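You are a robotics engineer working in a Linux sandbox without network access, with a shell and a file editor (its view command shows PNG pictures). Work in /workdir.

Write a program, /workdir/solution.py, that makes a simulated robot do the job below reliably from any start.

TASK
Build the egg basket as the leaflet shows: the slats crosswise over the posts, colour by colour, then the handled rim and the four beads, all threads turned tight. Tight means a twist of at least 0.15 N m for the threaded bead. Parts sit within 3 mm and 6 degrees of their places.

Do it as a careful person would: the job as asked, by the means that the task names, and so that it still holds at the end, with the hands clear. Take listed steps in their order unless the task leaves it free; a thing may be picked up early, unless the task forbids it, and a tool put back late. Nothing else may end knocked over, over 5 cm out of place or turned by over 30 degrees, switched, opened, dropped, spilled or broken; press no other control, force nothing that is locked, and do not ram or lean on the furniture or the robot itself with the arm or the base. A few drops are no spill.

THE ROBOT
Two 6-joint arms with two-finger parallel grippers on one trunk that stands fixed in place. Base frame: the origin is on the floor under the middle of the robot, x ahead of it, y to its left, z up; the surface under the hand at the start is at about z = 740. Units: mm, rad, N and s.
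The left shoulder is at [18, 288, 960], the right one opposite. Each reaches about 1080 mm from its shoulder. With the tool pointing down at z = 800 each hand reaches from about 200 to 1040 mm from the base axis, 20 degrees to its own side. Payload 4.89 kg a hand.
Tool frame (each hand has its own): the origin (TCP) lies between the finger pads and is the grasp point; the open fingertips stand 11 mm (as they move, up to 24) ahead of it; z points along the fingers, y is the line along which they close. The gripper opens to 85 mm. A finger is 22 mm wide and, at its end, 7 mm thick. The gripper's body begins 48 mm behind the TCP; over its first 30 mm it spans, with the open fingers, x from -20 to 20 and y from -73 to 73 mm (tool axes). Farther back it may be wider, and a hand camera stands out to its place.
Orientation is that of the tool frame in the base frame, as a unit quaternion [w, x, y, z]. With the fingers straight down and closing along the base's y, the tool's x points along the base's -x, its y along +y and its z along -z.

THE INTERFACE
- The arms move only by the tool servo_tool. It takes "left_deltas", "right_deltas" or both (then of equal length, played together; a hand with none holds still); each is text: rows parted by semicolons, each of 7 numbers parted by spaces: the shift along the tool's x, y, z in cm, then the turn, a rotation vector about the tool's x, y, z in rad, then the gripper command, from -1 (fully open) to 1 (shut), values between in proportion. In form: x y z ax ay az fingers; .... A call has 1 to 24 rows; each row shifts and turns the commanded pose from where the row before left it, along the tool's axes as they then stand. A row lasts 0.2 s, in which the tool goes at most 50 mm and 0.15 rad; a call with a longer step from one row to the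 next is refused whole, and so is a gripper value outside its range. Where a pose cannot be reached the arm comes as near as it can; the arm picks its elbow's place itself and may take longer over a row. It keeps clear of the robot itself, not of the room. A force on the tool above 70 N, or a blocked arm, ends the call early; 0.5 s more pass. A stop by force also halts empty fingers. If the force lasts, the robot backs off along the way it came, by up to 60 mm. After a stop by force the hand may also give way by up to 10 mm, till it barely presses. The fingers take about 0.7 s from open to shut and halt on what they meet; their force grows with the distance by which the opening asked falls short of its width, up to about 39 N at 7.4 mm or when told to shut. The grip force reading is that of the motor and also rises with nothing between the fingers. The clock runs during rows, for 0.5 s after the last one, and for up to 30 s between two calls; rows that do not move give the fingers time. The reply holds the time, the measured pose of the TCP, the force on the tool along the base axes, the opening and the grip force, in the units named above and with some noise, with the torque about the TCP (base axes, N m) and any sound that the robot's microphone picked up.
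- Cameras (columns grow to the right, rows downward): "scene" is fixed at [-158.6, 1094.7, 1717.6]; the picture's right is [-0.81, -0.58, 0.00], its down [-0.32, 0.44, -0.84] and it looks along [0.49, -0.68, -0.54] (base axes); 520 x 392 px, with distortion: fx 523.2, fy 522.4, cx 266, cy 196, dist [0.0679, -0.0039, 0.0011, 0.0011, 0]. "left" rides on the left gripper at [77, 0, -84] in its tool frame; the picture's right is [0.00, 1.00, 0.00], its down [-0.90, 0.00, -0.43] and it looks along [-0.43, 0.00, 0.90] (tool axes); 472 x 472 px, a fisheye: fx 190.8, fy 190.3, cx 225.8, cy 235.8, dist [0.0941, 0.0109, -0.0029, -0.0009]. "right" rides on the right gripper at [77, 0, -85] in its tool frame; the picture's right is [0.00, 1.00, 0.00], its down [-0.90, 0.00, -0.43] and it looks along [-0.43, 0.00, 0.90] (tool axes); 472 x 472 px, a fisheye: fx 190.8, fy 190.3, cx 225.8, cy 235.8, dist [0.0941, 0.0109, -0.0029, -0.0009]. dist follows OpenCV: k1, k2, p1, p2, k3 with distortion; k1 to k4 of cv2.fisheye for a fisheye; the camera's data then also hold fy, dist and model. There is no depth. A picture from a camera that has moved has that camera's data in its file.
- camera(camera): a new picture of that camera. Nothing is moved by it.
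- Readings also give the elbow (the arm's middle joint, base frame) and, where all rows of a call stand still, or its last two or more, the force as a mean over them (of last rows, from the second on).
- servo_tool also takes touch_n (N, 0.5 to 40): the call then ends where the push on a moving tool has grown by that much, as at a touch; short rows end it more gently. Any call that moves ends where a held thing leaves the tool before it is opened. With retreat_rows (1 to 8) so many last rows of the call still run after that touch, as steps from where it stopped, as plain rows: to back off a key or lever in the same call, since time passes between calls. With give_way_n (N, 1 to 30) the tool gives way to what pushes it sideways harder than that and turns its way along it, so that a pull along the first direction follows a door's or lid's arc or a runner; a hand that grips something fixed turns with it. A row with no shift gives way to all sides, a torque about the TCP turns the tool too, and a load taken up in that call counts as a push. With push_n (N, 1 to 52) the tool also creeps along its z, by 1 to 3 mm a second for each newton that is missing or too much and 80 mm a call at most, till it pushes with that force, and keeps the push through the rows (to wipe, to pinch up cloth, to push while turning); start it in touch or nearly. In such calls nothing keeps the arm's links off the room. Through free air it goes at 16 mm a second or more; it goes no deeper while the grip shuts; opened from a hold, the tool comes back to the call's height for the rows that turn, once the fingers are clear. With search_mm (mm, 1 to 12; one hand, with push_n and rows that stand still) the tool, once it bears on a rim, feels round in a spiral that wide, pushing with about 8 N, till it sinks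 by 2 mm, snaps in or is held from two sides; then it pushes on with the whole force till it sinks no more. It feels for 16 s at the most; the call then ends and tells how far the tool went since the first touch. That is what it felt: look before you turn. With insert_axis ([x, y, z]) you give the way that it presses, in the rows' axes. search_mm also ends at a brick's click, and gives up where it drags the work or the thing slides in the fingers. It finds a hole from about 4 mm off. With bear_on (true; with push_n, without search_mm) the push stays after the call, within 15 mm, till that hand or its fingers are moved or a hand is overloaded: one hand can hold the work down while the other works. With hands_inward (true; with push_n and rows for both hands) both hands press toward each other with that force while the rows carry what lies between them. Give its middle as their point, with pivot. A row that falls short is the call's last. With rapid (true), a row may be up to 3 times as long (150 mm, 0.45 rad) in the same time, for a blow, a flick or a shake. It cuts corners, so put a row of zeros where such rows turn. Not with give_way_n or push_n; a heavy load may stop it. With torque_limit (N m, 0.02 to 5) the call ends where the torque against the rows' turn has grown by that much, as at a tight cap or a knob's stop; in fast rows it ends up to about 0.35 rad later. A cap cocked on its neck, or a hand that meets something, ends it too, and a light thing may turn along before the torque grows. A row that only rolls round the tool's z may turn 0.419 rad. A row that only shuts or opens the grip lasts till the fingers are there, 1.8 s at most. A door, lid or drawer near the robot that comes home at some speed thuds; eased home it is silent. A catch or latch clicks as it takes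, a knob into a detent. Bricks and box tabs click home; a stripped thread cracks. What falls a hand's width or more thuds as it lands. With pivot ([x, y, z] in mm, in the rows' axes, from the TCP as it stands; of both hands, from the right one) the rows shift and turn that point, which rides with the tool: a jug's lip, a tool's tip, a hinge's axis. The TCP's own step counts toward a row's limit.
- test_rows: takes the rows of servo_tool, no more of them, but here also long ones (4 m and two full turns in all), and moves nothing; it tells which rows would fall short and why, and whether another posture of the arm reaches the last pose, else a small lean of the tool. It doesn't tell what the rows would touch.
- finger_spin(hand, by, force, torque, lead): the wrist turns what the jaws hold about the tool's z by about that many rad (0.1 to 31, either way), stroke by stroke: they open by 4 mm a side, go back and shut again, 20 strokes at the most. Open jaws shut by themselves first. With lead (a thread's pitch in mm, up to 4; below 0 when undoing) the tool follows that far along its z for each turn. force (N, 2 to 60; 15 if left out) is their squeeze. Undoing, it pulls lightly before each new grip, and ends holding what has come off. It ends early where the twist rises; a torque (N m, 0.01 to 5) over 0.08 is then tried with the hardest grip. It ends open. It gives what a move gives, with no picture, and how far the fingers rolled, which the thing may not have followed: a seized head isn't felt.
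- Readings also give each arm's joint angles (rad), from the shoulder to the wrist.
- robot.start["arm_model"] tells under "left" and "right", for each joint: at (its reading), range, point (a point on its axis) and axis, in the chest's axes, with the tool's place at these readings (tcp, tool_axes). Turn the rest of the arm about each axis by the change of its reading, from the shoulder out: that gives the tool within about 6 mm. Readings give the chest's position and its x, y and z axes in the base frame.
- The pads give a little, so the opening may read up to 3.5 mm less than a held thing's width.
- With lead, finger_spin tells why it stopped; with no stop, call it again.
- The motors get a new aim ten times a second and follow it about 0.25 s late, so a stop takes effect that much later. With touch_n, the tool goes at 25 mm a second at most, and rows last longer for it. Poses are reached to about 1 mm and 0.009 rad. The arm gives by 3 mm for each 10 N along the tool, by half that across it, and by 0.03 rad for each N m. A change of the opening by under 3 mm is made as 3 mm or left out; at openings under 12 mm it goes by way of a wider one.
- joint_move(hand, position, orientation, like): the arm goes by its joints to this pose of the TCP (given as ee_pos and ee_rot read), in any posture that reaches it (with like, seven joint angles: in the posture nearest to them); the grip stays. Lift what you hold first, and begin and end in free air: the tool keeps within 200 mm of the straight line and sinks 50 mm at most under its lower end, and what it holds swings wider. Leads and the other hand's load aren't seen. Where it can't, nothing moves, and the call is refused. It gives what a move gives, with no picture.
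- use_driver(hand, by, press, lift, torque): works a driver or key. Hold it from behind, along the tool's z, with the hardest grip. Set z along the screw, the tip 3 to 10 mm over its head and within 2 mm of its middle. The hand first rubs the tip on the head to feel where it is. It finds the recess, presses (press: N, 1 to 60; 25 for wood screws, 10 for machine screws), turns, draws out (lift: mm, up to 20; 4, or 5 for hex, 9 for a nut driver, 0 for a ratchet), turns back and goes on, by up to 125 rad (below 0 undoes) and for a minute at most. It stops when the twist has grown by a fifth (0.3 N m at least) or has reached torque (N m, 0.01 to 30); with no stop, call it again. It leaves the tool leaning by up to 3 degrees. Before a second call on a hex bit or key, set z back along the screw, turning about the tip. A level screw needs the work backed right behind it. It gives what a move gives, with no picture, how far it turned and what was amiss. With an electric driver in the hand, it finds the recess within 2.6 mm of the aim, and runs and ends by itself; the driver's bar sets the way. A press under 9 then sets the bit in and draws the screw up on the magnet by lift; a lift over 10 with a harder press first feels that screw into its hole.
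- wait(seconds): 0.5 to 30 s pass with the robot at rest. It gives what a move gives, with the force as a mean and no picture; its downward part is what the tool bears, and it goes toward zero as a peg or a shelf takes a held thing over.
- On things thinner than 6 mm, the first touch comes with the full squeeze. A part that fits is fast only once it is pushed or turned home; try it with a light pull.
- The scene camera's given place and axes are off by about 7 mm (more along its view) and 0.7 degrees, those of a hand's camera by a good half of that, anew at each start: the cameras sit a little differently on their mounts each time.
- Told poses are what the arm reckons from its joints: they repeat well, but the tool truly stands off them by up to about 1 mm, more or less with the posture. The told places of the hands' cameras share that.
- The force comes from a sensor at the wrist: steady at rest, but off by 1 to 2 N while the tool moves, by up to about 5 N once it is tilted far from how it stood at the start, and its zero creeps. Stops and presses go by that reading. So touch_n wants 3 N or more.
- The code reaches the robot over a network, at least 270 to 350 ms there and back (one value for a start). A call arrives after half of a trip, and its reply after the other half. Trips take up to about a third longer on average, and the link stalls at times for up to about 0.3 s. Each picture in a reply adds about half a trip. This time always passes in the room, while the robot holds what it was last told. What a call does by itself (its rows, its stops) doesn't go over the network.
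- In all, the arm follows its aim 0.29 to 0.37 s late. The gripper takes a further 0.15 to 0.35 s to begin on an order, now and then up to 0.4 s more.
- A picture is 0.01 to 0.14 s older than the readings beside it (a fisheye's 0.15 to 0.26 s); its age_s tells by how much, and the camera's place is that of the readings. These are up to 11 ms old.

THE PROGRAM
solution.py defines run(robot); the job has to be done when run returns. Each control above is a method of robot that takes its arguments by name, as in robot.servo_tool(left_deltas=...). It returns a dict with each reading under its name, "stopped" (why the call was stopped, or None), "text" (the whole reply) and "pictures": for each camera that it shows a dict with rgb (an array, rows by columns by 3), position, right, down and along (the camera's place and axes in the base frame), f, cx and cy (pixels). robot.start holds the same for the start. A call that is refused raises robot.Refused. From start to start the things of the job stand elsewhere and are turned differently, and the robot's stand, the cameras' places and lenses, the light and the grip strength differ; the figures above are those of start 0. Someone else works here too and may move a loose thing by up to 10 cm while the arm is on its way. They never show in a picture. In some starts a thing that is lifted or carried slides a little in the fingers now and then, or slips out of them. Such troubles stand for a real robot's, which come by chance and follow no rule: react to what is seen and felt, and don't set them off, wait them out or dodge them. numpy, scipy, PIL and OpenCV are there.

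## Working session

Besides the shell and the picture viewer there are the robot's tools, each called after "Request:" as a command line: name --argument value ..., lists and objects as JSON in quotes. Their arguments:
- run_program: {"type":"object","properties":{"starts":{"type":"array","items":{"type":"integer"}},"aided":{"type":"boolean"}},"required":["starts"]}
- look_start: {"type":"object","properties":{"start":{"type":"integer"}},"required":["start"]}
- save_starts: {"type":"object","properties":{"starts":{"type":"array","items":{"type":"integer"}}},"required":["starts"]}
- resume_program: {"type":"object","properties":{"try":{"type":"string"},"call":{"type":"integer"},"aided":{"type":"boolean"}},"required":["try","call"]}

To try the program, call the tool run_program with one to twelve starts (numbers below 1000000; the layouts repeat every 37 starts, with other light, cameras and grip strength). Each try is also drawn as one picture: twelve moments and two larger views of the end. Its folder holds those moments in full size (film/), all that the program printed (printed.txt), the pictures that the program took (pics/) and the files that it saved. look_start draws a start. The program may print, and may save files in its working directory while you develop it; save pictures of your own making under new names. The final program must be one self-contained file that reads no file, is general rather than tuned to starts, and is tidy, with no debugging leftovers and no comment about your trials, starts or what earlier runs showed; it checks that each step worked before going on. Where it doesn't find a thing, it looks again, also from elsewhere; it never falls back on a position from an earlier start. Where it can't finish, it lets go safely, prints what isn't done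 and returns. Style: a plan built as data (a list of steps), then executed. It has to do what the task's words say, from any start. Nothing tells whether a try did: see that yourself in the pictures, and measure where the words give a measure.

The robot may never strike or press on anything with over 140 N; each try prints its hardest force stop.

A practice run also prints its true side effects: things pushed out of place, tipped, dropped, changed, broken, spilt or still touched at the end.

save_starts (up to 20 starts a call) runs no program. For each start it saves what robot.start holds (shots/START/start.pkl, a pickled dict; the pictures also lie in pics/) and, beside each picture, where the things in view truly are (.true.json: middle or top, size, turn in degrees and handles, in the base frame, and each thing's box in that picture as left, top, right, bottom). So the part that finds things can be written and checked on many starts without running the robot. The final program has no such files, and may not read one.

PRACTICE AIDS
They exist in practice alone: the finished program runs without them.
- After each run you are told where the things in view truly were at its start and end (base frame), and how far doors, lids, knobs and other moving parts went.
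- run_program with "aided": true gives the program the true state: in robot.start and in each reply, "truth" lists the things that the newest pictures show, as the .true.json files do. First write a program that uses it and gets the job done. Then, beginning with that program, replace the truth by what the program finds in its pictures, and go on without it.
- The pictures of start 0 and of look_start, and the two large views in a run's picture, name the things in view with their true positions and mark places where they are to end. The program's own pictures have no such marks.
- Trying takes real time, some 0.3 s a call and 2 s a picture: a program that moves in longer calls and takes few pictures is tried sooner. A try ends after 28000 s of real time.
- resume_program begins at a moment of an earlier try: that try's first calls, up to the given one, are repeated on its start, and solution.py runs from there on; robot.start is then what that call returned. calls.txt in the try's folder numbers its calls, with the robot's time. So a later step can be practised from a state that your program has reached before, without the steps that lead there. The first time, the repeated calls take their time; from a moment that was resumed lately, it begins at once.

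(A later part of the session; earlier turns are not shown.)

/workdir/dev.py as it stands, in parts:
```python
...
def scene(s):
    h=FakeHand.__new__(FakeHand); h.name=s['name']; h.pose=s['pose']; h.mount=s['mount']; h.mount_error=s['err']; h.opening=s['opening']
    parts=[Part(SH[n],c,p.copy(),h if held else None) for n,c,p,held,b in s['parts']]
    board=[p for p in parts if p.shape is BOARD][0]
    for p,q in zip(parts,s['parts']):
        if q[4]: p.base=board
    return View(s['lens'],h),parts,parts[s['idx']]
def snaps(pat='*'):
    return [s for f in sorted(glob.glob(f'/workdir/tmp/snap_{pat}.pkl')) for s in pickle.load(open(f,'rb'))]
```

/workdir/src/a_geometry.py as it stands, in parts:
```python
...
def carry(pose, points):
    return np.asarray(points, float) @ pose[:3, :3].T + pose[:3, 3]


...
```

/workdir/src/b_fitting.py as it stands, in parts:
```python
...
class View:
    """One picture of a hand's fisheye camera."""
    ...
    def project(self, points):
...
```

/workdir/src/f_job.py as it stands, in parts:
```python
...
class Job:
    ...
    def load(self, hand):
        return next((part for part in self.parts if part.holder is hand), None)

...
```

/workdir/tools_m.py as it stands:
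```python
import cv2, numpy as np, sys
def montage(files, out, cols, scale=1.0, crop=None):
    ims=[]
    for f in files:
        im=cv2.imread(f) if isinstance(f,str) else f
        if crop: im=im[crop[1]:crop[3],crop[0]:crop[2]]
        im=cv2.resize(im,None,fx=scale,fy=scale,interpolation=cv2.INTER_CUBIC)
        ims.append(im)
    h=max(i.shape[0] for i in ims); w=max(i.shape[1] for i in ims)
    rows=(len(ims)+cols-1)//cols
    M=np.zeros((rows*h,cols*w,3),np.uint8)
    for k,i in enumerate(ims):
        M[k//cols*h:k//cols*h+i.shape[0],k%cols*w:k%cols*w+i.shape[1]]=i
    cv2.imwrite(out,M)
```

```bash
cd /workdir; cat src/f_job.py
```

```text
# ---------------------------------------------------------------- the job

NOMINAL_TABLE = 740.0
KIT = [(SLAT, "green", 2), (SLAT, "yellow", 2), (SLAT, "pink", 2), (RIM, "white", 1), (BEAD, "blue", 4)]
SURVEY_POSES = [(600, 250, 260, 0.0), (760, 330, 320, 0.45), (720, 50, 320, 0.45)]  # x, y, height, lean
CALIBRATION_POSES = [(-50, 50, 210, 1.0), (0, 0, 125, 1.8), (0, 0, 125, 0.0), (0, 0, 125, -1.8), (50, -50, 210, -1.0)]
WIDE_REACHES = (6.0, 4.0, 2.5, 1.5, 1.2)
NUDGES = [(0, 0), (8, 0), (-8, 0), (0, 8), (0, -8)]
AGREES = 0.65
WORK_PLACE = np.array([580.0, 0.0])
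IN_HAND = {SLAT: np.array([3, 1, 2, 0.02, 0.05, 0.02]), RIM: np.array([3, 1, 2, 0.02, 0.05, 0.02]),
           BEAD: np.array([2.0, 1, 0, 0, 0, 0])}
SEATED = {SLAT: 5.0, RIM: 3.5, BEAD: 1.5}  # a part that stops higher over its seat has missed
SEARCH = [(0, 0), (0, 0), (1.2, 0), (-1.2, 0), (0, 1.2), (0, -1.2), (1.6, 1.6), (-1.6, -1.6), (1.6, -1.6), (-1.6, 1.6)]

THREAD = 6.0           # a bead's thread catches this far above its seat, and sinks 1 mm a turn
STROKE = 1.245         # the roll that the handle leaves room for
BEAD_OPENING = 34.0
SNUG = 0.16            # N m: ends the quick strokes
TIGHT = 0.15           # N m


def stroke_yaw(seat):
    """The tool's yaw, in the board's frame, at which a stroke on this seat's bead begins."""
    x, y = np.sign(seat[:2, 3])
    return y * np.radians(90 - 20 * x) + PI + STROKE / 2


class Job:
    def __init__(self, robot):
        self.robot = robot
        self.left, self.right = self.hands = [Hand(robot, name) for name in ("left", "right")]
        self.table = Table(NOMINAL_TABLE)
        self.board = None
        self.views = []
        self.surveys = 0
        self.turns = {}
        self.tight = set()

    @property
    def parts(self):
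        return self.table.parts

    def seated(self):
        return [part for part in self.parts if part.base is not None]

    def load(self, hand):
        return next((part for part in self.parts if part.holder is hand), None)

    # ------------------------------------------------------------ getting about

    def overhead(self, hand, tool):
        """The pose, raised until the gripper and its load pass over everything."""
        load = self.load(hand)
        points = gripper_corners(0.0)
        if load is not None:
            points = np.vstack([points, carry(load.pose, load.shape.points)])
        tallest = self.table.height + (STUD_TOP if load is not None and load.shape is RIM else RIM_HEIGHT)
        tallest = self.table.obstacles()[:, 2].max(initial=tallest)
        margin = 26 if load is not None and load.shape is SLAT else 14  # a slat may tip in the fingers
        return raised(tool, max(0.0, tallest + margin - carry(tool, points)[:, 2].min()))

    def rise(self, hand):
        need = self.overhead(hand, hand.aim)[2, 3] - hand.aim[2, 3]
        if need > 3:
            clear = raised(hand.aim, 3.0) if self.load(hand) else backed(hand.aim, min(need, 60.0))
            hand.go(clear, self.overhead(hand, clear), pace=20.0)

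    def park(self, hand):
        rest = pointing_down(520, 430 * hand.side, self.table.height + 250)
        if hand.mismatch(rest) > 10:
            self.rise(hand)
            hand.go(rest)

    def travel(self, hand, tool, opening=None, alone=True):
        """Brings the hand to a place high over this pose, with the other hand out of the way."""
        if alone:
            self.park(self.right if hand is self.left else self.left)
        self.rise(hand)
        hand.go(self.overhead(hand, tool), opening=opening, rest=3)

    # ------------------------------------------------------------ seeing

    def survey(self):
        """Takes pictures of the whole table, from other places each time."""
        shift = np.array([(0, 0), (-70, 60), (30, -50), (-40, -40)][self.surveys % 4])
        yaw = (0.0, 0.4, -0.4)[self.surveys % 3]
        self.surveys += 1
        self.views = []
        for hand in self.hands:
            for x, y, height, lean in SURVEY_POSES:
                tool = pointing_down(x + shift[0], (y + shift[1]) * hand.side, self.table.height + height,
                                     yaw * hand.side, lean)
                self.travel(hand, tool, OPEN)
                self.views.append(hand.look())

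    def sketch_parts(self):
        """Places the parts roughly, by their colours alone."""
        survey = Survey(self.views, self.table.height)
        self.table.parts = [Part(shape, colour, pose) for shape, colour, count in [(BOARD, "wood", 1), *KIT]
                            for pose in survey.candidates([(shape, colour, np.eye(4))], PI * (shape is not BEAD),
                                                          count, 0.5)]
        self.table.foreign = survey.foreign(self.parts)

    def best_fit(self, views, part, poses, enough=1.0):
        """Fits a part that stands on the table to the views, starting from each pose in turn.

        Tells whether the views show it; if not, the part keeps its pose.
        """
        best_share, best_pose = AGREES, part.pose
        for pose in poses:
            part.pose = pose
            fit(views, {part: ON_TABLE * (1, 1, 1, 1, 1, part.shape is not BEAD)}, self.parts, WIDE_REACHES)
            share = agreement(views, part, self.parts)
            if share > best_share:
                best_share, best_pose = share, raised(part.pose, pose[2, 3] - part.pose[2, 3])
            if share > enough:
                break
        part.pose = best_pose
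        return best_share > AGREES

    def track(self, views, part):
        """Measures a part anew near its known place."""
        return self.best_fit(views, part, [part.pose @ flat(x, y, 0) for x, y in NUDGES], 0.82)

    def find_parts(self):
        survey = Survey(self.views, self.table.height)
        self.table.parts = self.seated()
        self.find_board(survey)
        for shape, colour, count in KIT:
            count -= sum(part.colour == colour for part in self.parts)
            for pose in survey.candidates([(shape, colour, np.eye(4))], PI * (shape is not BEAD), count + 2):
                part = Part(shape, colour, pose)
                poses = [pose, pose @ flat(0, 0, 0, PI / 2)] if shape is RIM else [pose]
                if count and BOARD.gap(self.board.pose, pose[:2, 3]) > 0 and self.best_fit(self.views, part, poses):
                    self.parts.append(part)
                    count -= 1
        self.table.foreign = survey.foreign(self.parts)

    def find_board(self, survey):
        pieces = [(BOARD, "wood", np.eye(4))] + [(part.shape, part.colour, part.pose) for part in self.seated()]
        known = self.board is not None
        self.board = self.board or Part(BOARD, "wood", np.eye(4))
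        self.parts.append(self.board)
        if known and self.track(self.views, self.board):
            return
        poses = survey.candidates(pieces, PI if self.seated() else PI / 2, 3, 0.15)
        if not self.best_fit(self.views, self.board, poses):
            raise Trouble("the floor board is not to be seen")
        if not self.seated() and survey.grain_is_crosswise(self.board.pose):
            self.board.pose = self.board.pose @ flat(0, 0, 0, PI / 2)
        if self.seated() and abs(yaw_of(self.board.pose)) > PI / 2:
            self.board.pose = self.board.pose @ HALF_TURN

    def confirm(self, hand, part):
        if not self.track([hand.look()], part):
            raise Trouble(f"the {part} is not where it was")

    # ------------------------------------------------------------ taking and leaving

    def take(self, transfer):
        hand, part, grasp = transfer.hand, transfer.part, transfer.grasp
        part.pose = transfer.start
        self.travel(hand, backed(part.pose @ grasp.tool, 60), grasp.opening)
        self.confirm(hand, part)
        hand.go(*[backed(part.pose @ grasp.tool, by) for by in (60, 35)], touch_n=5, rest=3)
        self.confirm(hand, part)
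        hand.go(*[backed(part.pose @ grasp.tool, by) for by in (25, 0)], touch_n=5)
        hand.grip(0)
        if not -4.0 < hand.opening - grasp.width < 2.0:
            raise Trouble(f"the fingers closed to {hand.opening} mm on the {part}")
        part.pose, part.holder = inverse(hand.pose) @ part.pose, hand
        self.rise(hand)

    def let_go(self, hand, part, pose, base=None):
        hand.grip(hand.opening + 15)
        part.pose, part.holder, part.base = pose, None, base
        self.rise(hand)

    def set_down(self, hand, part, goal):
        tool = goal @ inverse(part.pose)
        self.travel(hand, tool)
        for _ in range(2):
            hand.move(raised(tool, -8), touch_n=5, pace=5.0)
            if hand.pose[2, 3] < tool[2, 3] + 4:
                break
        self.check_load(hand, part)
        self.let_go(hand, part, goal)

    def check_load(self, hand, part):
        if hand.opening < 3.0:
            raise Trouble(f"the {part} slipped out of the fingers")

    def handy_places(self, part, hands):
        """Free places near the part where these hands can take it from straight above."""
        reach = np.min([length(GRID - hand.shoulder[:2]) for hand in hands], axis=0)
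        allowed = (reach < 820) & (GRID[..., 0] > 440) & (np.abs(GRID[..., 1]) < 380)
        return self.table.free_places(part, allowed, part.place()[:2, 3], [yaw_of(part.place())], 55.0)

    def relocate(self, part, places):
        for place in places[:30:3]:
            transfer = self.table.best_transfer(self.hands, part, alike_poses(part.shape, place), False)
            if transfer is not None:
                self.take(transfer)
                self.set_down(transfer.hand, part, transfer.goal)
                self.confirm(transfer.hand, part)
                return
        raise Trouble(f"neither hand can move the {part}")

    def recover(self):
        """Empties and clears both hands, then takes stock of the table anew."""
        self.free_hands()
        self.survey()
        if self.board is None:
            self.sketch_parts()
        else:
            self.find_parts()

    def free_hands(self):
        for hand in self.hands:
            part = self.load(hand)
            if part is not None:
                hand.grip(0)
                if hand.opening < 3.0:
                    self.let_go(hand, part, flat(*hand.pose[:2, 3], self.table.height))
                else:
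                    place = self.handy_places(part, [hand])[0]
                    self.set_down(hand, part, place)
            elif hand.asked < hand.opening + 1:
                hand.grip(hand.opening + 10)
        for hand in self.hands:
            self.rise(hand)

    # ------------------------------------------------------------ the steps

    def look_round(self):
        self.survey()
        self.sketch_parts()

    def feel_table(self):
        hand = self.left
        spot = self.handy_places(Part(BEAD, "", flat(*WORK_PLACE, 0)), [hand])[0]
        tool = pointing_down(*spot[:2, 3], self.table.height + fingertip(0.0))
        self.travel(hand, tool, 0.0)
        hand.go(raised(tool, 40), touch_n=5)
        if not hand.move(raised(tool, -40), touch_n=4, pace=3.0):
            raise Trouble("the fingers did not meet the table")
        height = hand.pose[2, 3] - fingertip(0.0)
        self.rise(hand)
        for part in self.parts:
            part.pose = raised(part.pose, height - self.table.height)
        self.table.height = height

    def calibrate(self, hand):
        """Finds how the hand's camera really sits, from views all round a slat."""
        slats = [part for part in self.parts if part.shape is SLAT]
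        if not slats:
            raise Trouble("no slat is to be seen")
        centre = min(slats, key=lambda slat: length(slat.pose[:2, 3] - (620, 200 * hand.side)))
        heading = hand.heading(centre.pose @ DOWN)
        views = []
        for x, y, height, yaw in CALIBRATION_POSES:
            self.travel(hand, frame((x, y, height)) @ pointing_down(*centre.pose[:3, 3], heading + yaw), OPEN)
            views.append(hand.look())
        near = {part: ON_TABLE for part in self.parts
                if part.shape in (SLAT, BOARD) and apart(part.pose, centre.pose) < 220}
        far_views = [view for view in self.views if view.hand is hand] + [views[0], views[-1]]
        fit(far_views, near, self.parts, (6.0, 4.0, 2.5), hand)
        fit(views, near, self.parts, (6.0, 4.0, 2.5, 1.5, 1.2, 1.2), hand)
        if agreement(views, centre, self.parts) < 0.65:
            hand.mount_error = np.zeros(6)
            raise Trouble(f"the {hand.name} camera's views do not agree")

    def place_board(self):
        """Sets the board square to the robot, where both hands can work on it."""
        board, offset = self.board, GRID - WORK_PLACE
        board.pose = min(alike_poses(BOARD, board.pose), key=lambda pose: abs(yaw_of(pose)))
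        if abs(yaw_of(board.pose)) > 0.25 or (np.abs(board.pose[:2, 3] - WORK_PLACE) > (140, 100)).any():
            allowed = (np.abs(offset) < (125, 90)).all(-1)
            self.relocate(board, self.table.free_places(board, allowed, WORK_PLACE, [0.0, 0.18, -0.18], 40.0))
            board.pose = min(alike_poses(BOARD, board.pose), key=lambda pose: abs(yaw_of(pose)))

    def mount(self, shape, colour, seat):
        """Takes a loose part of this kind and puts it over the posts."""
        loose = [part for part in self.parts if part.colour == colour and part.base is None]
        if not loose:
            raise Trouble(f"no {colour} {shape.name} is to be seen")
        if shape is BEAD:
            seats = [seat @ flat(0, 0, 0, stroke_yaw(seat) - share * STROKE) for share in (0, 0.3, 0.6)]
        else:
            seats = alike_poses(shape, seat)

        def best_transfer():
            goals = [self.board.pose @ pose for pose in seats]
            transfers = [self.table.best_transfer(self.hands, part, goals, True) for part in loose]
            return min(filter(None, transfers), key=lambda transfer: transfer.cost, default=None)

        transfer = best_transfer()
        if transfer is None:
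            nearest = min(loose, key=lambda part: apart(part.pose, self.board.pose))
            self.relocate(nearest, self.handy_places(nearest, self.hands))
            transfer = best_transfer()
        if transfer is None:
            raise Trouble(f"neither hand can take a {colour} {shape.name}")
        seat = inverse(self.board.pose) @ transfer.goal
        self.take(transfer)
        self.put_on(transfer.hand, transfer.part, seat)
        self.check_seated(transfer.hand, transfer.part)

    def sight(self, hand, part, with_board=True):
        """Measures the held part and the basket in one picture."""
        view, held = hand.look(), part.pose
        fit([view], {part: IN_HAND[part.shape]}, self.parts)
        share, slide = agreement([view], part, self.parts), abs(part.pose[0, 3] - held[0, 3])
        if (share < 0.45 or slide > 1.0) if part.shape is BEAD else share < 0.7:
            part.pose = held
            raise Trouble(f"the {part} has slid in the fingers")
        if with_board and not self.track([view], self.board):
            raise Trouble("the basket is not where it was")

    def put_on(self, hand, part, seat):
        studs = STUD_TOP - seat[2, 3]
        home = THREAD if part.shape is BEAD else 0.0

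        def tool(height, shift=(0, 0)):
            return frame((*shift, height)) @ self.board.pose @ seat @ inverse(part.pose)

        def height_now():
            return part.place()[2, 3] - (self.board.pose @ seat)[2, 3]

        aside = (0, 150 * hand.side * (part.shape is RIM))  # straight over the basket, the rim hides it
        self.travel(hand, tool(0, aside))
        hand.go(tool(studs + 26, aside), touch_n=5, rest=3)
        self.sight(hand, part)
        hand.go(tool(studs + 26), tool(studs + 6), touch_n=5 if part.shape is not RIM else 8, rest=3)
        self.sight(hand, part, part.shape is SLAT)
        height = studs + 4
        for shift in SEARCH:
            hand.go(tool(height, shift), pace=4.0)
            hand.move(tool(home - 2.5, shift), touch_n=5, pace=2.0 if part.shape is BEAD else 4.0)
            self.check_load(hand, part)
            if height_now() < home + SEATED[part.shape]:
                break
            height = height_now() + 2.0
            hand.go(raised(hand.aim, 2.0), pace=4.0, rest=3)
            if height > studs:
                self.sight(hand, part, part.shape is SLAT)
        else:
            raise Trouble(f"the {part} does not go over the posts")
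        if part.shape is BEAD:
            hand.go(tool(home - 1.5, shift), rolled(tool(home - 1.5, shift), 0.4))
            self.turns[part] = 0.0
        self.let_go(hand, part, raised(seat, home), self.board)

    def check_seated(self, hand, part):
        for shift in ((0, 0, 0), (-60, 60 * hand.side, 20)):
            hand.go(frame(shift) @ hand.aim)
            view = hand.look()
            self.track([view], self.board)
            if agreement([view], part, self.parts) > 0.45:
                return
        self.parts.remove(part)
        raise Trouble(f"the {part} is not on its seat")

    def screw_down(self, seats):
        """Turns two opposite beads tight, one with each hand, so that each hand steadies the basket for the other."""
        beads, starts = {}, {}
        for hand, seat in zip(self.hands, seats):
            beads[hand] = min(self.turns, key=lambda bead: apart(bead.pose, seat))
            grasp = raised(seat, 1.0) @ flat(0, 0, 0, stroke_yaw(seat)) @ GRASPS[BEAD][0].tool
            self.travel(hand, self.board.pose @ grasp, BEAD_OPENING + 6, alone=hand is self.left)
            hand.go(raised(self.board.pose @ grasp, 45), touch_n=5, rest=3)
            self.confirm(hand, self.board)
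            starts[hand] = self.board.pose @ grasp
            hand.go(raised(starts[hand], 30), starts[hand], touch_n=5)
        for hand in self.hands:
            self.regrip(hand, starts[hand])
        while loose := [hand for hand in self.hands if beads[hand] not in self.tight]:
            snug = self.spin(loose, beads, starts)
            for hand in loose if snug else ():
                self.regrip(hand, starts[hand])
            for hand in snug:
                if self.tighten(hand, starts[hand]):
                    self.tight.add(beads[hand])
                    beads[hand].pose[2, 3] = BEAD_SEAT
        play({hand: [(hand.aim, BEAD_OPENING + 4)] for hand in self.hands})
        for hand in self.hands:
            self.rise(hand)

    def regrip(self, hand, start):
        if hand.mismatch(start) > 3:
            hand.grip(BEAD_OPENING)
            hand.go(start)
        hand.grip(0)
        if not 22.0 < hand.opening < 28.0:
            raise Trouble(f"the {hand.name} hand does not hold its bead")

    def spin(self, hands, beads, starts):
        """Gives each of these hands' beads three quick strokes; returns the hands whose bead may be snug."""
        thirds = [(third, 0.0) for third in range(4)] + [(3 - third, BEAD_OPENING) for third in range(4)]
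        stop = play({hand: 3 * [(rolled(starts[hand], STROKE * third / 3), opening) for third, opening in thirds]
                     for hand in hands}, torque_limit=SNUG) or ""
        if stop and "torque" not in stop:
            raise Trouble(f"the strokes were stopped: {stop}")
        for bead in map(beads.get, hands):
            self.turns[bead] += (1.5 if stop else 3) * STROKE / (2 * PI)
            bead.pose[2, 3] = BEAD_SEAT + max(0.0, THREAD - self.turns[bead])
            if self.turns[bead] > THREAD + 4:
                self.turns[bead] = 0.0
                raise Trouble("a bead turns without getting tight")
        return [hand for hand in hands if hand.name in stop or self.turns[beads[hand]] > THREAD + 1]

    def tighten(self, hand, start):
        """Turns the bead on in small steps and reads the twist at rest after each; tells whether it is tight.

        The arm may spring back after a step, so a low reading says little and only high ones count.
        """
        twists = []
        for _ in range(3):
            for step in range(1, 11):
                hand.go(*[rolled(start, STROKE * (step - rest) / 10) for rest in (0.5, 0)])
                twists.append(hand.torque[2])
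                if twists[-1] > TIGHT + 0.07 or sum(twist > TIGHT + 0.02 for twist in twists) >= 3:
                    return True
                if step == 5 and max(twists) < 0.06:
                    break
            self.regrip(hand, start)
            if max(twists) < 0.06:
                break
        return False

    def check_basket(self):
        """Looks at the finished basket from both sides."""
        views = []
        for hand, x in product(self.hands, (60, -20)):
            tool = self.board.pose @ pointing_down(x, 60 * hand.side, 0, -hand.side * 1.0)
            self.travel(hand, tool, OPEN)
            views.append(hand.look())
        if not self.track(views, self.board):
            raise Trouble("the basket is not where it was")
        for bead in self.turns:
            fit(views, {bead: np.array([0, 0, 4.0, 0, 0, 0])}, self.parts)
            if agreement(views, bead, self.parts) < 0.45 or bead.pose[2, 3] > BEAD_SEAT + 3.0:
                raise Trouble("a bead is not down on the rim")

    # ------------------------------------------------------------ running the plan

    def carry_out(self, step, tries=7):
        for attempt in range(tries):
            try:
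                if attempt:
                    self.recover()
                step.action(*step.arguments)
                return True
            except (Trouble, self.robot.Refused) as trouble:
                print(f"{step.name}: {trouble}")
        return False

    def withdraw(self):
        for action in (self.free_hands, lambda: self.park(self.left), lambda: self.park(self.right)):
            try:
                action()
            except (Trouble, self.robot.Refused) as trouble:
                print(f"clearing the hands: {trouble}")


@dataclass
class Step:
    name: str
    action: object
    arguments: tuple = ()


def make_plan(job):
    plan = [Step("look over the table", job.look_round), Step("feel the table's height", job.feel_table)]
    plan += [Step(f"check the {hand.name} camera", job.calibrate, (hand,)) for hand in job.hands]
    plan += [Step("find the parts", job.find_parts), Step("set the floor board in place", job.place_board)]
    for (layer, colour), (which, side) in product(enumerate(("green", "yellow", "pink")), (("first", 1), ("second", -1))):
        seat = flat(0, 0, BOARD_TOP + layer * SLAT_HEIGHT, layer % 2 * PI / 2) @ flat(0, side * POST, 0)
        plan.append(Step(f"lay the {which} {colour} slat", job.mount, (SLAT, colour, seat)))
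    plan.append(Step("put on the handled rim", job.mount, (RIM, "white", flat(0, 0, BOARD_TOP + 3 * SLAT_HEIGHT))))
    corners = {"near left": (-POST, POST), "far right": (POST, -POST),
               "far left": (POST, POST), "near right": (-POST, -POST)}
    seats = {name: flat(x, y, BEAD_SEAT) for name, (x, y) in corners.items()}
    plan += [Step(f"start the {name} bead", job.mount, (BEAD, "blue", seat)) for name, seat in seats.items()]
    plan += [Step(f"tighten the {left} and {right} beads", job.screw_down, ((seats[left], seats[right]),))
             for left, right in (("near left", "far right"), ("far left", "near right"))]
    return plan + [Step("check the finished basket", job.check_basket)]


def run(robot):
    job = Job(robot)
    plan = make_plan(job)
    for index, step in enumerate(plan):
        if not job.carry_out(step):
            print("Not done: " + "; ".join(rest.name for rest in plan[index:]))
            break
    else:
        print("The basket is built and all four beads are tight.")
    job.withdraw()
```

```bash
cd /workdir; cat x_spy.py; cat replay.py; cat e1.py; cat dev.py; cat show.py; ls runs; ls runs/013_start0
```

```text
import pickle, traceback
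_D=open('diag.txt','w'); _R=[None]
def brief(T): return '(%.1f %.1f %.1f|%s)'%(*T[:3,3],' '.join('%.1f'%v for v in np.degrees(turn_of(T))))
def diag(*a): print('[%d %.0f]'%(len(_R[0].log),_R[0].t),*a,file=_D,flush=True)
class Spy:
    def __init__(s,robot): s.r=robot; s.start=robot.start; s.Refused=robot.Refused; s.log=[]; s.t=0; _R[0]=s; s.states={}
    def __getattr__(s,n):
        f=getattr(s.r,n)
        def g(**k):
            o=f(**k); s.t=o.get('t',s.t)
            c=dict(o); c['pictures']={a:{x:y for x,y in p.items() if x!='rgb'} for a,p in o.get('pictures',{}).items()}
            s.log.append((n,k,c))
            if o.get('stopped'): diag('  stop',o['stopped'].split(';')[0][11:].replace('the force on the tool changed by as much as was asked','TOUCH').replace('the torque grew by the amount asked','TORQUE'))
            extra=[l for l in o['text'].split('\n') if l and not l.startswith(('left','right','chest','t:','stopped','taken'))]
            if extra: diag('  TEXT',extra)
            return o
        return g
def _wrap(name,after):
    f=getattr(Job,name)
    def g(self,*a,**k):
        try: r=f(self,*a,**k)
        except Trouble as e:
            if not getattr(e,'told',0): e.told=1; diag('TROUBLE in',name,':',e,*(('%.2f'%_held[0],brief(_held[1])) if 'slid' in str(e) else ()))
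            raise
        m=after(self,r,*a)
        if m: diag(' ',name,m)
        return r
    setattr(Job,name,g)
_ag=agreement; _last=[0]
def agreement(*a,**k):
    _last.append(_ag(*a,**k))
    if a[1].holder: _held[0]=_last[-1]; _held[1]=a[1].pose
    return _last[-1]
_held=[0,np.eye(4)]
_tr=Job.track
def _track(j,v,p):
    n=len(_last); r=_tr(j,v,p); diag('  track',p,r,np.round(_last[n:],2),brief(p.pose)); return r
Job.track=_track
_wrap('find_parts',lambda j,r: ' '.join('%s(%.0f %.0f)'%(p.colour[:2],*p.pose[:2,3]) for p in j.parts if p.base is None)+' ag '+' '.join('%.2f'%_ag(j.views,p,j.parts) for p in j.parts if p.base is None))
_wrap('sketch_parts',lambda j,r: str(len(j.parts)))
_wrap('feel_table',lambda j,r: '%.2f'%j.table.height)
_wrap('calibrate',lambda j,r,h: '%s %.2f'%(' '.join('%.4g'%v for v in h.mount_error.round(4)),_last[-1]))
_wrap('take',lambda j,r,t: '%s %s w%.1f f%s in %s'%(t.hand.name,t.part,t.hand.opening,t.hand.force,brief(t.part.pose)))
_wrap('sight',lambda j,r,h,p,*a: '%s %.2f'%(brief(p.pose),_held[0]))
_wrap('check_seated',lambda j,r,h,p: '%.2f'%_last[-1])
_wrap('tighten',lambda j,r,h,s: '%s %s %s roll %.2f turns %s'%(h.name,r,[c[h.name+'_torque'][2] for n,k,c in _R[0].log[-14:] if k.get(h.name+'_deltas','').count(';')==3],turn_of(inverse(s)@h.pose)[2],np.round(list(j.turns.values()),1)))
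_wrap('check_basket',lambda j,r: '%s %s'%([round(float(b.pose[2,3]),1) for b in j.turns],np.round(_last[-5:],2)))
for _n in('put_on','set_down','screw_down','mount','relocate','place_board','recover','survey'): _wrap(_n,lambda *a:None)
_lg=Job.let_go
def _let_go(j,h,p,pose,base=None):
    diag('  let_go',p,'off',brief(inverse(pose if base is None else base.pose@pose)@p.place()),h.force); _lg(j,h,p,pose,base)
Job.let_go=_let_go
def _state(j):
    P=j.parts
    return dict(err=[h.mount_error for h in j.hands],aim=[h.aim for h in j.hands],asked=[h.asked for h in j.hands],height=j.table.height,foreign=None if j.table.foreign is None else j.table.foreign.astype(np.float16),
        parts=[(p.shape.name,p.colour,p.pose.copy(),p.base is not None,j.turns.get(p)) for p in P],surveys=j.surveys,board=j.board is not None)
_co=Job.carry_out
def _carry_out(j,step,*a):
    diag('STEP',step.name); _R[0].states[len(_R[0].log)]=(step.name,_state(j))
    if STOP_AT and step.name.startswith(STOP_AT): return False
    return _co(j,step,*a)
Job.carry_out=_carry_out
STOP_AT=None
_run=run
def run(robot):
    robot=Spy(robot)
    if RESUME: return _resume(robot)
    pickle.dump({k:v for k,v in robot.start.items()},open('start.pkl','wb'))
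    try: _run(robot)
    except Exception: diag(traceback.format_exc()); raise
    finally: pickle.dump((robot.log,robot.states),open('log2.pkl','wb'))

RESUME=EXPERIMENT=None
def _resume(robot):
    d='/workdir/runs/'+RESUME[0]; robot.start=pickle.load(open(d+'/start.pkl','rb')); name,st=pickle.load(open(d+'/log2.pkl','rb'))[1][RESUME[1]]
    j=Job(robot); o=robot.wait(seconds=.5)
    for h,e,a,k in zip(j.hands,st['err'],st['aim'],st['asked']): h.note(o); h.aim=a; h.asked=k; h.mount_error=e
    j.table.height=st['height']; j.table.foreign=st['foreign'].astype(float); j.surveys=st['surveys']
    sh={x.name:x for x in(BOARD,SLAT,RIM,BEAD)}
    j.table.parts=[Part(sh[n],c,p) for n,c,p,b,t in st['parts']]; j.board=[p for p in j.parts if p.shape is BOARD][0]
    for p,q in zip(j.parts,st['parts']):
        if q[3]: p.base=j.board
        if q[4] is not None: j.turns[p]=q[4]
    plan=make_plan(j); plan=plan[[x.name for x in plan].index(name):]
    try:
        if EXPERIMENT and not EXPERIMENT(j): return
        for step in plan:
            if not j.carry_out(step): break
        j.withdraw()
    except Exception: diag(traceback.format_exc()); raise
    finally: pickle.dump((robot.log,robot.states),open('log2.pkl','wb'))
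"""replay(run, upto) -> (ns, job): re-runs the run's own solution on its log; views seen are in ns['SEEN'][call]"""
import os
os.environ['OMP_NUM_THREADS']='1'; os.environ['OPENBLAS_NUM_THREADS']='1'
import pickle, glob, numpy as np, cv2
from PIL import Image
from tools_m import montage
class Halt(BaseException): pass
def replay(run,upto,hook=None,src=None):
    d=f'/workdir/runs/{run}'
    code=src or open(d+'/solution.py').read().split('import pickle, traceback')[0]
    import types,sys
    m=types.ModuleType('sol'); sys.modules['sol']=m; ns=m.__dict__; exec(compile(code,'sol','exec'),ns)
    log,_=pickle.load(open(d+'/log2.pkl','rb')); start=pickle.load(open(d+'/start.pkl','rb'))
    files=[f for f in sorted(glob.glob(d+'/pics/*.png')) if not os.path.basename(f).startswith('000')]
    class R:
        class Refused(Exception): pass
        def __init__(s): s.start=start; s.n=0; s.k=0
        def __getattr__(s,name):
            def f(**k):
                if hook: hook(ns,job,s.n)
                if s.n>=upto or s.n>=len(log): raise Halt()
                n,kk,c=log[s.n]; s.n+=1
                assert n==name,(s.n,n,name)
                for cam,p in c['pictures'].items():
                    p['rgb']=np.array(Image.open(files[s.k]).convert('RGB')); assert cam in files[s.k]; s.k+=1
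                return c
            return f
    r=R(); job=ns['Job'](r); ns['SEEN']={}
    look=ns['Hand'].look
    def lk(h):
        v=look(h); ns['SEEN'][r.n]=v; return v
    ns['Hand'].look=lk
    try:
        for st in ns['make_plan'](job):
            if not job.carry_out(st): break
    except Halt: pass
    return ns,job
def overlay(ns,view,parts,allparts=None,size=600,pad=10,crop=True):
    uv=[];ok=[]
    for p in parts:
        m=ns['Match'](view,p,allparts or parts,1.5)
        if m.count: uv.append(m.pixels(m.points)); ok.append((m.clarity>0)&(abs(m.misses())<.8))
    rgb=np.ascontiguousarray(np.asarray(view.lens['rgb'])[...,::-1])
    if not uv: return cv2.resize(cv2.rotate(rgb,cv2.ROTATE_180),(size,size))
    uv=np.vstack(uv); ok=np.concatenate(ok)
    c=(uv.max(0)+uv.min(0))/2; h=(uv.max(0)-uv.min(0)).max()/2+pad
    if not crop: c=np.array([236,236.]); h=236
    S=size/2/h
    im=cv2.warpAffine(rgb,np.array([[-S,0,size/2+S*c[0]],[0,-S,size/2+S*c[1]]]),(size,size),flags=cv2.INTER_CUBIC)
    for u,k in zip(size/2-S*(uv-c),ok): cv2.circle(im,tuple(int(round(v)) for v in u),2,(255,0,0) if k else (0,0,255),-1)
    return im
RESUME=('013_start9',40)
def EXPERIMENT(j):
    h=j.right; b=min([p for p in j.parts if p.shape is BEAD],key=lambda p:p.pose[0,3])
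    def tool(c,yaw,lean,depth=3.0): return pointing_down(*c,yaw,lean)@frame((0,0,depth-fingertip(26)))
    def looks(c,tag):
        for yaw,lean,back in((0,0,35),(0,.5,35),(1.6,0,60),(-1.6,.3,35)):
            t=backed(tool(c,yaw+h.heading(tool(c,0,0)),lean),back); h.go(raised(t,40),t,opening=44,rest=3); h.look(); diag(tag,yaw,lean)
    def turn(c,a,e,z):
        t=tool(c,0,a); h.go(raised(t,80),opening=44); h.go(backed(t,35),t,touch_n=5); h.grip(0); diag('grip',h.opening,h.force)
        u=tool((c[0],c[1],z),0,e); h.go(raised(t,30),raised(u,30)); diag('turned',h.mismatch(raised(u,30)))
        diag(h.move(raised(u,-4),touch_n=4,pace=3),brief(inverse(u)@h.pose),h.force); h.grip(42); h.go(backed(h.aim,40),raised(backed(h.aim,40),50),pace=15)
    c=b.pose[:3,3]+(0,0,12); T=j.table.height
    j.travel(h,backed(tool(c,0,0),60),44); j.confirm(h,b); c=b.pose[:3,3]+(0,0,12)
    turn(c,.6,-.95,T+13); c[2]=T+13; looks(c,'side')
    turn(c,.6,-.95,T+12); c[2]=T+12; looks(c,'over')
    turn(c,-.95,.6,T+13); c[2]=T+13; looks(c,'side2')
import os
os.environ['OMP_NUM_THREADS']='1'; os.environ['OPENBLAS_NUM_THREADS']='1'
import glob, pickle, json, time
_src=''.join(open(f).read() for f in sorted(glob.glob('/workdir/src/*.py')))
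exec(compile(_src,'core','exec'))
from tools_m import montage
class FakeHand:
    def __init__(s,name,start):
        s.name=name; q=start[name+'_ee_rot']
        s.pose=frame(start[name+'_ee_pos'],Rotation.from_quat([*q[1:],q[0]]).as_rotvec())
        s.mount=inverse(s.pose)@camera_pose(start['pictures'][name]); s.mount_error=np.zeros(6); s.opening=85.
def overlay(view,parts,allparts=None,size=600,pad=10,crop=True):
    uv=[];ok=[]
    for p in parts:
        m=Match(view,p,allparts or parts,1.5)
        if m.count: uv.append(m.pixels(m.points)); ok.append((m.clarity>0)&(abs(m.misses())<.8))
    rgb=np.ascontiguousarray(np.asarray(view.lens['rgb'])[...,::-1])
    if not uv: return cv2.resize(cv2.rotate(rgb,cv2.ROTATE_180),(size,size))
    uv=np.vstack(uv); ok=np.concatenate(ok)
    c=(uv.max(0)+uv.min(0))/2; h=(uv.max(0)-uv.min(0)).max()/2+pad
    if not crop: c=np.array([236,236.]); h=236
    S=size/2/h
    im=cv2.warpAffine(rgb,np.array([[-S,0,size/2+S*c[0]],[0,-S,size/2+S*c[1]]]),(size,size),flags=cv2.INTER_CUBIC)
    for u,k in zip(size/2-S*(uv-c),ok): cv2.circle(im,tuple(int(round(v)) for v in u),2,(255,0,0) if k else (0,0,255),-1)
    return im
def brief(T): return '(%.2f %.2f %.2f | %s)'%(*T[:3,3],' '.join('%.2f'%v for v in np.degrees(turn_of(T))))
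SH={s.name:s for s in(BOARD,SLAT,RIM,BEAD)}
def scene(s):
    h=FakeHand.__new__(FakeHand); h.name=s['name']; h.pose=s['pose']; h.mount=s['mount']; h.mount_error=s['err']; h.opening=s['opening']
    parts=[Part(SH[n],c,p.copy(),h if held else None) for n,c,p,held,b in s['parts']]
    board=[p for p in parts if p.shape is BOARD][0]
    for p,q in zip(parts,s['parts']):
        if q[4]: p.base=board
    return View(s['lens'],h),parts,parts[s['idx']]
def snaps(pat='*'):
    return [s for f in sorted(glob.glob(f'/workdir/tmp/snap_{pat}.pkl')) for s in pickle.load(open(f,'rb'))]
import pickle,sys,numpy as np
from scipy.spatial.transform import Rotation as R
run,a,b=sys.argv[1],int(sys.argv[2]),int(sys.argv[3])
log,st=pickle.load(open(f'runs/{run}/log2.pkl','rb'))
def yaw(q):
    m=R.from_quat([*q[1:],q[0]]).as_matrix(); return np.degrees(np.arctan2(-m[0,1],m[1,1]))
for i in range(a,min(b,len(log))+1):
    n,k,c=log[i-1]
    if n!='servo_tool': print(i,n,k); continue
    s=f'{i} t{c["t"]:.0f} '
    for h in('left','right'):
        if h+'_deltas' in k:
            s+=f'| {h[0].upper()}{k[h+"_deltas"].count(";")+1} p{np.round(c[h+"_ee_pos"],1).tolist()} y{yaw(c[h+"_ee_rot"]):.0f} w{c[h+"_grip_width"]} F{c[h+"_wrist_force"]} T{c[h+"_torque"]} '
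    print(s.replace(', ',' '),(c['stopped'] or '')[11:34])
002_start0
003_start0
004_start0
005_start0
006_start0
007_start0
008_start0
009_start0
010_start0
011_start0
011_start1
011_start10
011_start11
011_start2
011_start3
011_start4
011_start5
011_start6
011_start7
011_start8
011_start9
012_start10
012_start2
012_start3
012_start4
013_start0
013_start1
013_start11
013_start5
013_start6
013_start7
013_start8
013_start9
014_start9
calls.txt
diag.txt
film
film.png
log2.pkl
pics
printed.txt
solution.py
start.pkl
```

```bash
cd /workdir; for s in 0 1 6 7 9 11; do echo == $s; grep -i -E "tighten|spin|turns" runs/013_start$s/diag.txt | cut -c1-200 | head -20; done
```

```text
== 0
[279 618] STEP tighten the near left and far right beads
[307 694]   tighten left False [0.0, 0.01, 0.01, 0.01, 0.01] roll -0.00 turns [1.5 1.5 0.  0. ]
[322 781]   tighten left True [0.26] roll 0.11 turns [5.9 5.9 0.  0. ]
[327 790]   tighten right True [0.25] roll 0.11 turns [5.9 6.2 0.  0. ]
[330 796] STEP tighten the far left and near right beads
[359 878]   tighten right False [0.0, 0.0, -0.01, -0.03, -0.01] roll 0.00 turns [5.9 6.2 2.1 2.1]
[377 932]   tighten right False [-0.04, -0.01, 0.0, -0.01, 0.0, 0.01] roll -0.00 turns [5.9 6.2 4.2 4.2]
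[389 982]   tighten right True [0.12, 0.23] roll 0.24 turns [5.9 6.2 6.2 6.2]
[394 991]   tighten left True [0.32] roll 0.12 turns [5.9 6.2 6.5 6.2]
== 1
[265 587] STEP tighten the near left and far right beads
[298 734]   tighten left True [0.1, 0.0, 0.15, 0.19, 0.29] roll 0.61 turns [6.2 6.2 0.  0. ]
[305 745]   tighten right True [0.05, 0.11, 0.23] roll 0.36 turns [6.2 6.5 0.  0. ]
[308 751] STEP tighten the far left and near right beads
[340 895]   tighten right True [-0.01, 0.1, 0.04, 0.15, 0.23] roll 0.49 turns [6.2 6.5 6.2 6.2]
[347 906]   tighten left True [0.05, 0.09, 0.23] roll 0.37 turns [6.2 6.5 6.5 6.2]
== 6
[271 598] STEP tighten the near left and far right beads
[327 780]   tighten left True [0.19, 0.14, 0.08, 0.05, 0.03, 0.21, 0.15, 0.12, 0.06, -0.03, 0.17] roll 0.25 turns [6.2 6.2 0.  0. ]
[370 854]   tighten right False [-0.02, 0.13, 0.11, 0.11, 0.05, 0.01, 0.09, 0.11, 0.11, 0.08] roll 0.00 turns [6.2 6.5 0.  0. ]
[408 921]   tighten right True [0.15, 0.1, 0.1, 0.04, -0.01, 0.17, 0.09, 0.1, 0.04, 0.01, 0.19] roll 0.99 turns [6.2 6.8 0.  0. ]
[411 927] STEP tighten the far left and near right beads
[445 1068]   tighten left True [0.19, 0.17, 0.11, 0.06, -0.02, 0.2] roll 0.75 turns [6.2 6.8 6.2 6.2]
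[485 1138]   tighten right True [0.16, 0.13, 0.03, 0.01, 0.16, 0.17, 0.1, 0.09, -0.01, 0.1, 0.21] roll 1.24 turns [6.2 6.8 6.2 6.5]
== 7
[266 598] STEP tighten the near left and far right beads
[294 674]   tighten left False [0.0, -0.01, 0.01, 0.0, -0.01] roll 0.01 turns [1.5 1.5 0.  0. ]
[312 766]   tighten left True [0.13, 0.19, 0.27] roll 0.36 turns [6.5 6.5 0.  0. ]
[321 781]   tighten right True [0.09, 0.14, 0.21, 0.18, 0.32] roll 0.62 turns [6.5 6.8 0.  0. ]
[324 788] STEP tighten the far left and near right beads
[356 905]   tighten left False [0.0, 0.01, -0.02, -0.01, -0.01] roll 0.00 turns [6.5 6.8 3.9 3.9]
[368 952]   tighten left True [0.22, 0.27] roll 0.24 turns [6.5 6.8 5.9 5.9]
[375 971]   tighten right True [0.12, 0.33] roll 0.24 turns [6.5 6.8 5.9 6.8]
== 9
[297 653] STEP tighten the near left and far right beads
[332 805]   tighten right True [-0.01, 0.05, 0.08, 0.08, 0.08, 0.14, 0.21, 0.24] roll 0.86 turns [6.2 6.2 0.  0. ]
[341 820]   tighten left True [0.22, 0.17, 0.07, 0.13, 0.18] roll 0.62 turns [6.5 6.2 0.  0. ]
[344 826] STEP tighten the far left and near right beads
[373 965]   tighten left True [0.28] roll 0.11 turns [6.5 6.2 6.2 6.2]
[382 981]   tighten right True [0.14, 0.12, 0.06, 0.19, 0.37] roll 0.61 turns [6.5 6.2 6.2 6.5]
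== 11
[333 744] STEP tighten the near left and far right beads
[384 920]   tighten left True [0.18, 0.15, 0.1, 0.08, 0.01, 0.11, 0.16, 0.12, 0.04, 0.01, 0.17] roll 1.25 turns [6.2 6.2 0.  0. ]
[427 998]   tighten right False [0.1, 0.08, 0.02, 0.17, 0.16, 0.11, 0.08, 0.08, 0.13, 0.16] roll 0.01 turns [6.2 6.5 0.  0. ]
[449 1036]   tighten right True [0.19, 0.13, 0.11, 0.08, 0.06, 0.18, 0.16, 0.12, 0.11, -0.01, 0.18] roll 0.62 turns [6.2 6.8 0.  0. ]
[452 1043] STEP tighten the far left and near right beads
[487 1183]   tighten right False [0.03, 0.02, 0.03, 0.03, 0.02] roll 0.01 turns [6.2 6.8 5.6 5.6]
[513 1236]   tighten left True [0.12, 0.1, 0.08, 0.01, 0.16, 0.16, 0.12, 0.11, 0.04, 0.18, 0.18] roll 0.62 turns [6.2 6.8 6.5 6.5]
[527 1259]   tighten right True [0.2, 0.13, 0.07, 0.06, 0.2, 0.15, 0.11, 0.08, 0.03, 0.2] roll 1.24 turns [6.2 6.8 6.5 6.8]
```

```bash
cd /workdir; cp -r src tmp/src_v1; cat > t9.py <<'E'
from dev import *
L,mount,err=pickle.load(open('tmp/beadviews.pkl','rb'))
print(len(L)); print(L[0][1] if not isinstance(L[0][1],list) else [t for t in L[0][1]][:1])
print([k for k in L[0][0]])
S=snaps(); 
import collections
print(collections.Counter((s.get('kind'),s['parts'][s['idx']][0],s['parts'][s['idx']][3]) for s in S)); print(S[0].keys())
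for p,t in L: print(t if not isinstance(t,list) else len(t))
E
python3 t9.py | cut -c1-260; cat collect.py; cat tools_m.py
```

```text
13
{'name': 'threaded bead', 'centre': [623.0, -166.0, 752.0], 'size': [26.0, 26.0, 24.0], 'yaw': 173.0, 'tilt': 0, 'foot_top_z': [740.0, 764.0]}
['position', 'right', 'down', 'along', 'f', 'cx', 'cy', 'fy', 'dist', 'model', 'age_s', 'rgb']
Counter({(None, 'board', False): 153, (None, 'slat', False): 54, (None, 'bead', False): 48, (None, 'rim', False): 14})
dict_keys(['run', 'call', 'ctx', 'lens', 'name', 'mount', 'err', 'opening', 'pose', 'parts', 'idx', 'share', 'after'])
{'name': 'threaded bead', 'centre': [623.0, -166.0, 752.0], 'size': [26.0, 26.0, 24.0], 'yaw': 173.0, 'tilt': 0, 'foot_top_z': [740.0, 764.0]}
{'name': 'threaded bead', 'centre': [623.0, -164.0, 753.0], 'size': [26.0, 26.0, 24.0], 'yaw': 103.0, 'tilt': 86, 'foot_top_z': [735.0, 770.0]}
{'name': 'threaded bead', 'centre': [623.0, -164.0, 753.0], 'size': [26.0, 26.0, 24.0], 'yaw': 103.0, 'tilt': 86, 'foot_top_z': [735.0, 770.0]}
{'name': 'threaded bead', 'centre': [623.0, -164.0, 753.0], 'size': [26.0, 26.0, 24.0], 'yaw': 103.0, 'tilt': 86, 'foot_top_z': [735.0, 770.0]}
{'name': 'threaded bead', 'centre': [623.0, -164.0, 753.0], 'size': [26.0, 26.0, 24.0], 'yaw': 103.0, 'tilt': 86, 'foot_top_z': [735.0, 770.0]}
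{'name': 'threaded bead', 'centre': [625.0, -166.0, 752.0], 'size': [26.0, 26.0, 24.0], 'yaw': 24.0, 'tilt': 180, 'foot_top_z': [740.0, 763.0]}
{'name': 'threaded bead', 'centre': [625.0, -166.0, 752.0], 'size': [26.0, 26.0, 24.0], 'yaw': 24.0, 'tilt': 180, 'foot_top_z': [740.0, 763.0]}
{'name': 'threaded bead', 'centre': [625.0, -166.0, 752.0], 'size': [26.0, 26.0, 24.0], 'yaw': 24.0, 'tilt': 180, 'foot_top_z': [740.0, 763.0]}
{'name': 'threaded bead', 'centre': [625.0, -166.0, 752.0], 'size': [26.0, 26.0, 24.0], 'yaw': 24.0, 'tilt': 180, 'foot_top_z': [740.0, 763.0]}
{'name': 'threaded bead', 'centre': [623.0, -168.0, 753.0], 'size': [26.0, 26.0, 24.0], 'yaw': 102.0, 'tilt': 86, 'foot_top_z': [735.0, 770.0]}
{'name': 'threaded bead', 'centre': [623.0, -168.0, 753.0], 'size': [26.0, 26.0, 24.0], 'yaw': 102.0, 'tilt': 86, 'foot_top_z': [735.0, 770.0]}
{'name': 'threaded bead', 'centre': [623.0, -168.0, 753.0], 'size': [26.0, 26.0, 24.0], 'yaw': 102.0, 'tilt': 86, 'foot_top_z': [735.0, 770.0]}
{'name': 'threaded bead', 'centre': [623.0, -168.0, 753.0], 'size': [26.0, 26.0, 24.0], 'yaw': 102.0, 'tilt': 86, 'foot_top_z': [735.0, 770.0]}
from replay import *
import sys,inspect
def collect(run):
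    out=[]; patched=[]
    def hook(ns,job,n):
        cur[0]=n
        if not patched:
            patched.append(1); f=ns['Job'].refine
            def g(self,views,part,*a):
                snap=None
                if len(views)==1:
                    v=views[0]; h=v.hand
                    snap=dict(run=run,call=cur[0]+1,ctx=inspect.stack()[1].function,lens={k:x for k,x in v.lens.items()},name=h.name,mount=h.mount,err=h.mount_error.copy(),opening=h.opening,pose=h.pose,
                      parts=[(p.shape.name,p.colour,p.pose.copy(),p.holder is h,p.base is not None) for p in self.parts if p.holder in(None,h)],idx=[p for p in self.parts if p.holder in(None,h)].index(part))
                r=f(self,views,part,*a)
                if snap: snap['share']=r; snap['after']=part.pose.copy(); out.append(snap)
                return r
            ns['Job'].refine=g
    cur=[0]
    replay(run,10**6,hook)
    pickle.dump(out,open(f'tmp/snap_{run}.pkl','wb')); print(run,len(out))
for r in sys.argv[1:]: collect(r)
import cv2, numpy as np, sys
def montage(files, out, cols, scale=1.0, crop=None):
    ims=[]
    for f in files:
        im=cv2.imread(f) if isinstance(f,str) else f
        if crop: im=im[crop[1]:crop[3],crop[0]:crop[2]]
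        im=cv2.resize(im,None,fx=scale,fy=scale,interpolation=cv2.INTER_CUBIC)
        ims.append(im)
    h=max(i.shape[0] for i in ims); w=max(i.shape[1] for i in ims)
    rows=(len(ims)+cols-1)//cols
    M=np.zeros((rows*h,cols*w,3),np.uint8)
    for k,i in enumerate(ims):
        M[k//cols*h:k//cols*h+i.shape[0],k%cols*w:k%cols*w+i.shape[1]]=i
    cv2.imwrite(out,M)
```

```bash
cd /workdir; cat > t9.py <<'E'
from dev import *
L,mount,err=pickle.load(open('tmp/beadviews.pkl','rb'))
class H: pass
h=H(); h.mount=mount; h.mount_error=err; h.opening=44
ims=[]
def crop(v,c,r=26):
    u=v.project(np.array([c]))[0]; S=4
    return cv2.warpAffine(np.ascontiguousarray(np.asarray(v.lens['rgb'])[...,::-1]),np.array([[-S,0,r*S+S*u[0]],[0,-S,r*S+S*u[1]]]),(2*r*S,2*r*S),flags=cv2.INTER_CUBIC)
for p,t in L[1:]: ims.append(crop(View(p,h),t['centre']))
S=[s for s in snaps() if s['parts'][s['idx']][0]=='bead']
for s in S[1::4]:
    v,parts,b=scene(s); ims.append(crop(v,carry(s['after'],(0,0,12))))
montage(ims,'tmp/m.png',6)
E
python3 t9.py
```

```text
(no output)
```

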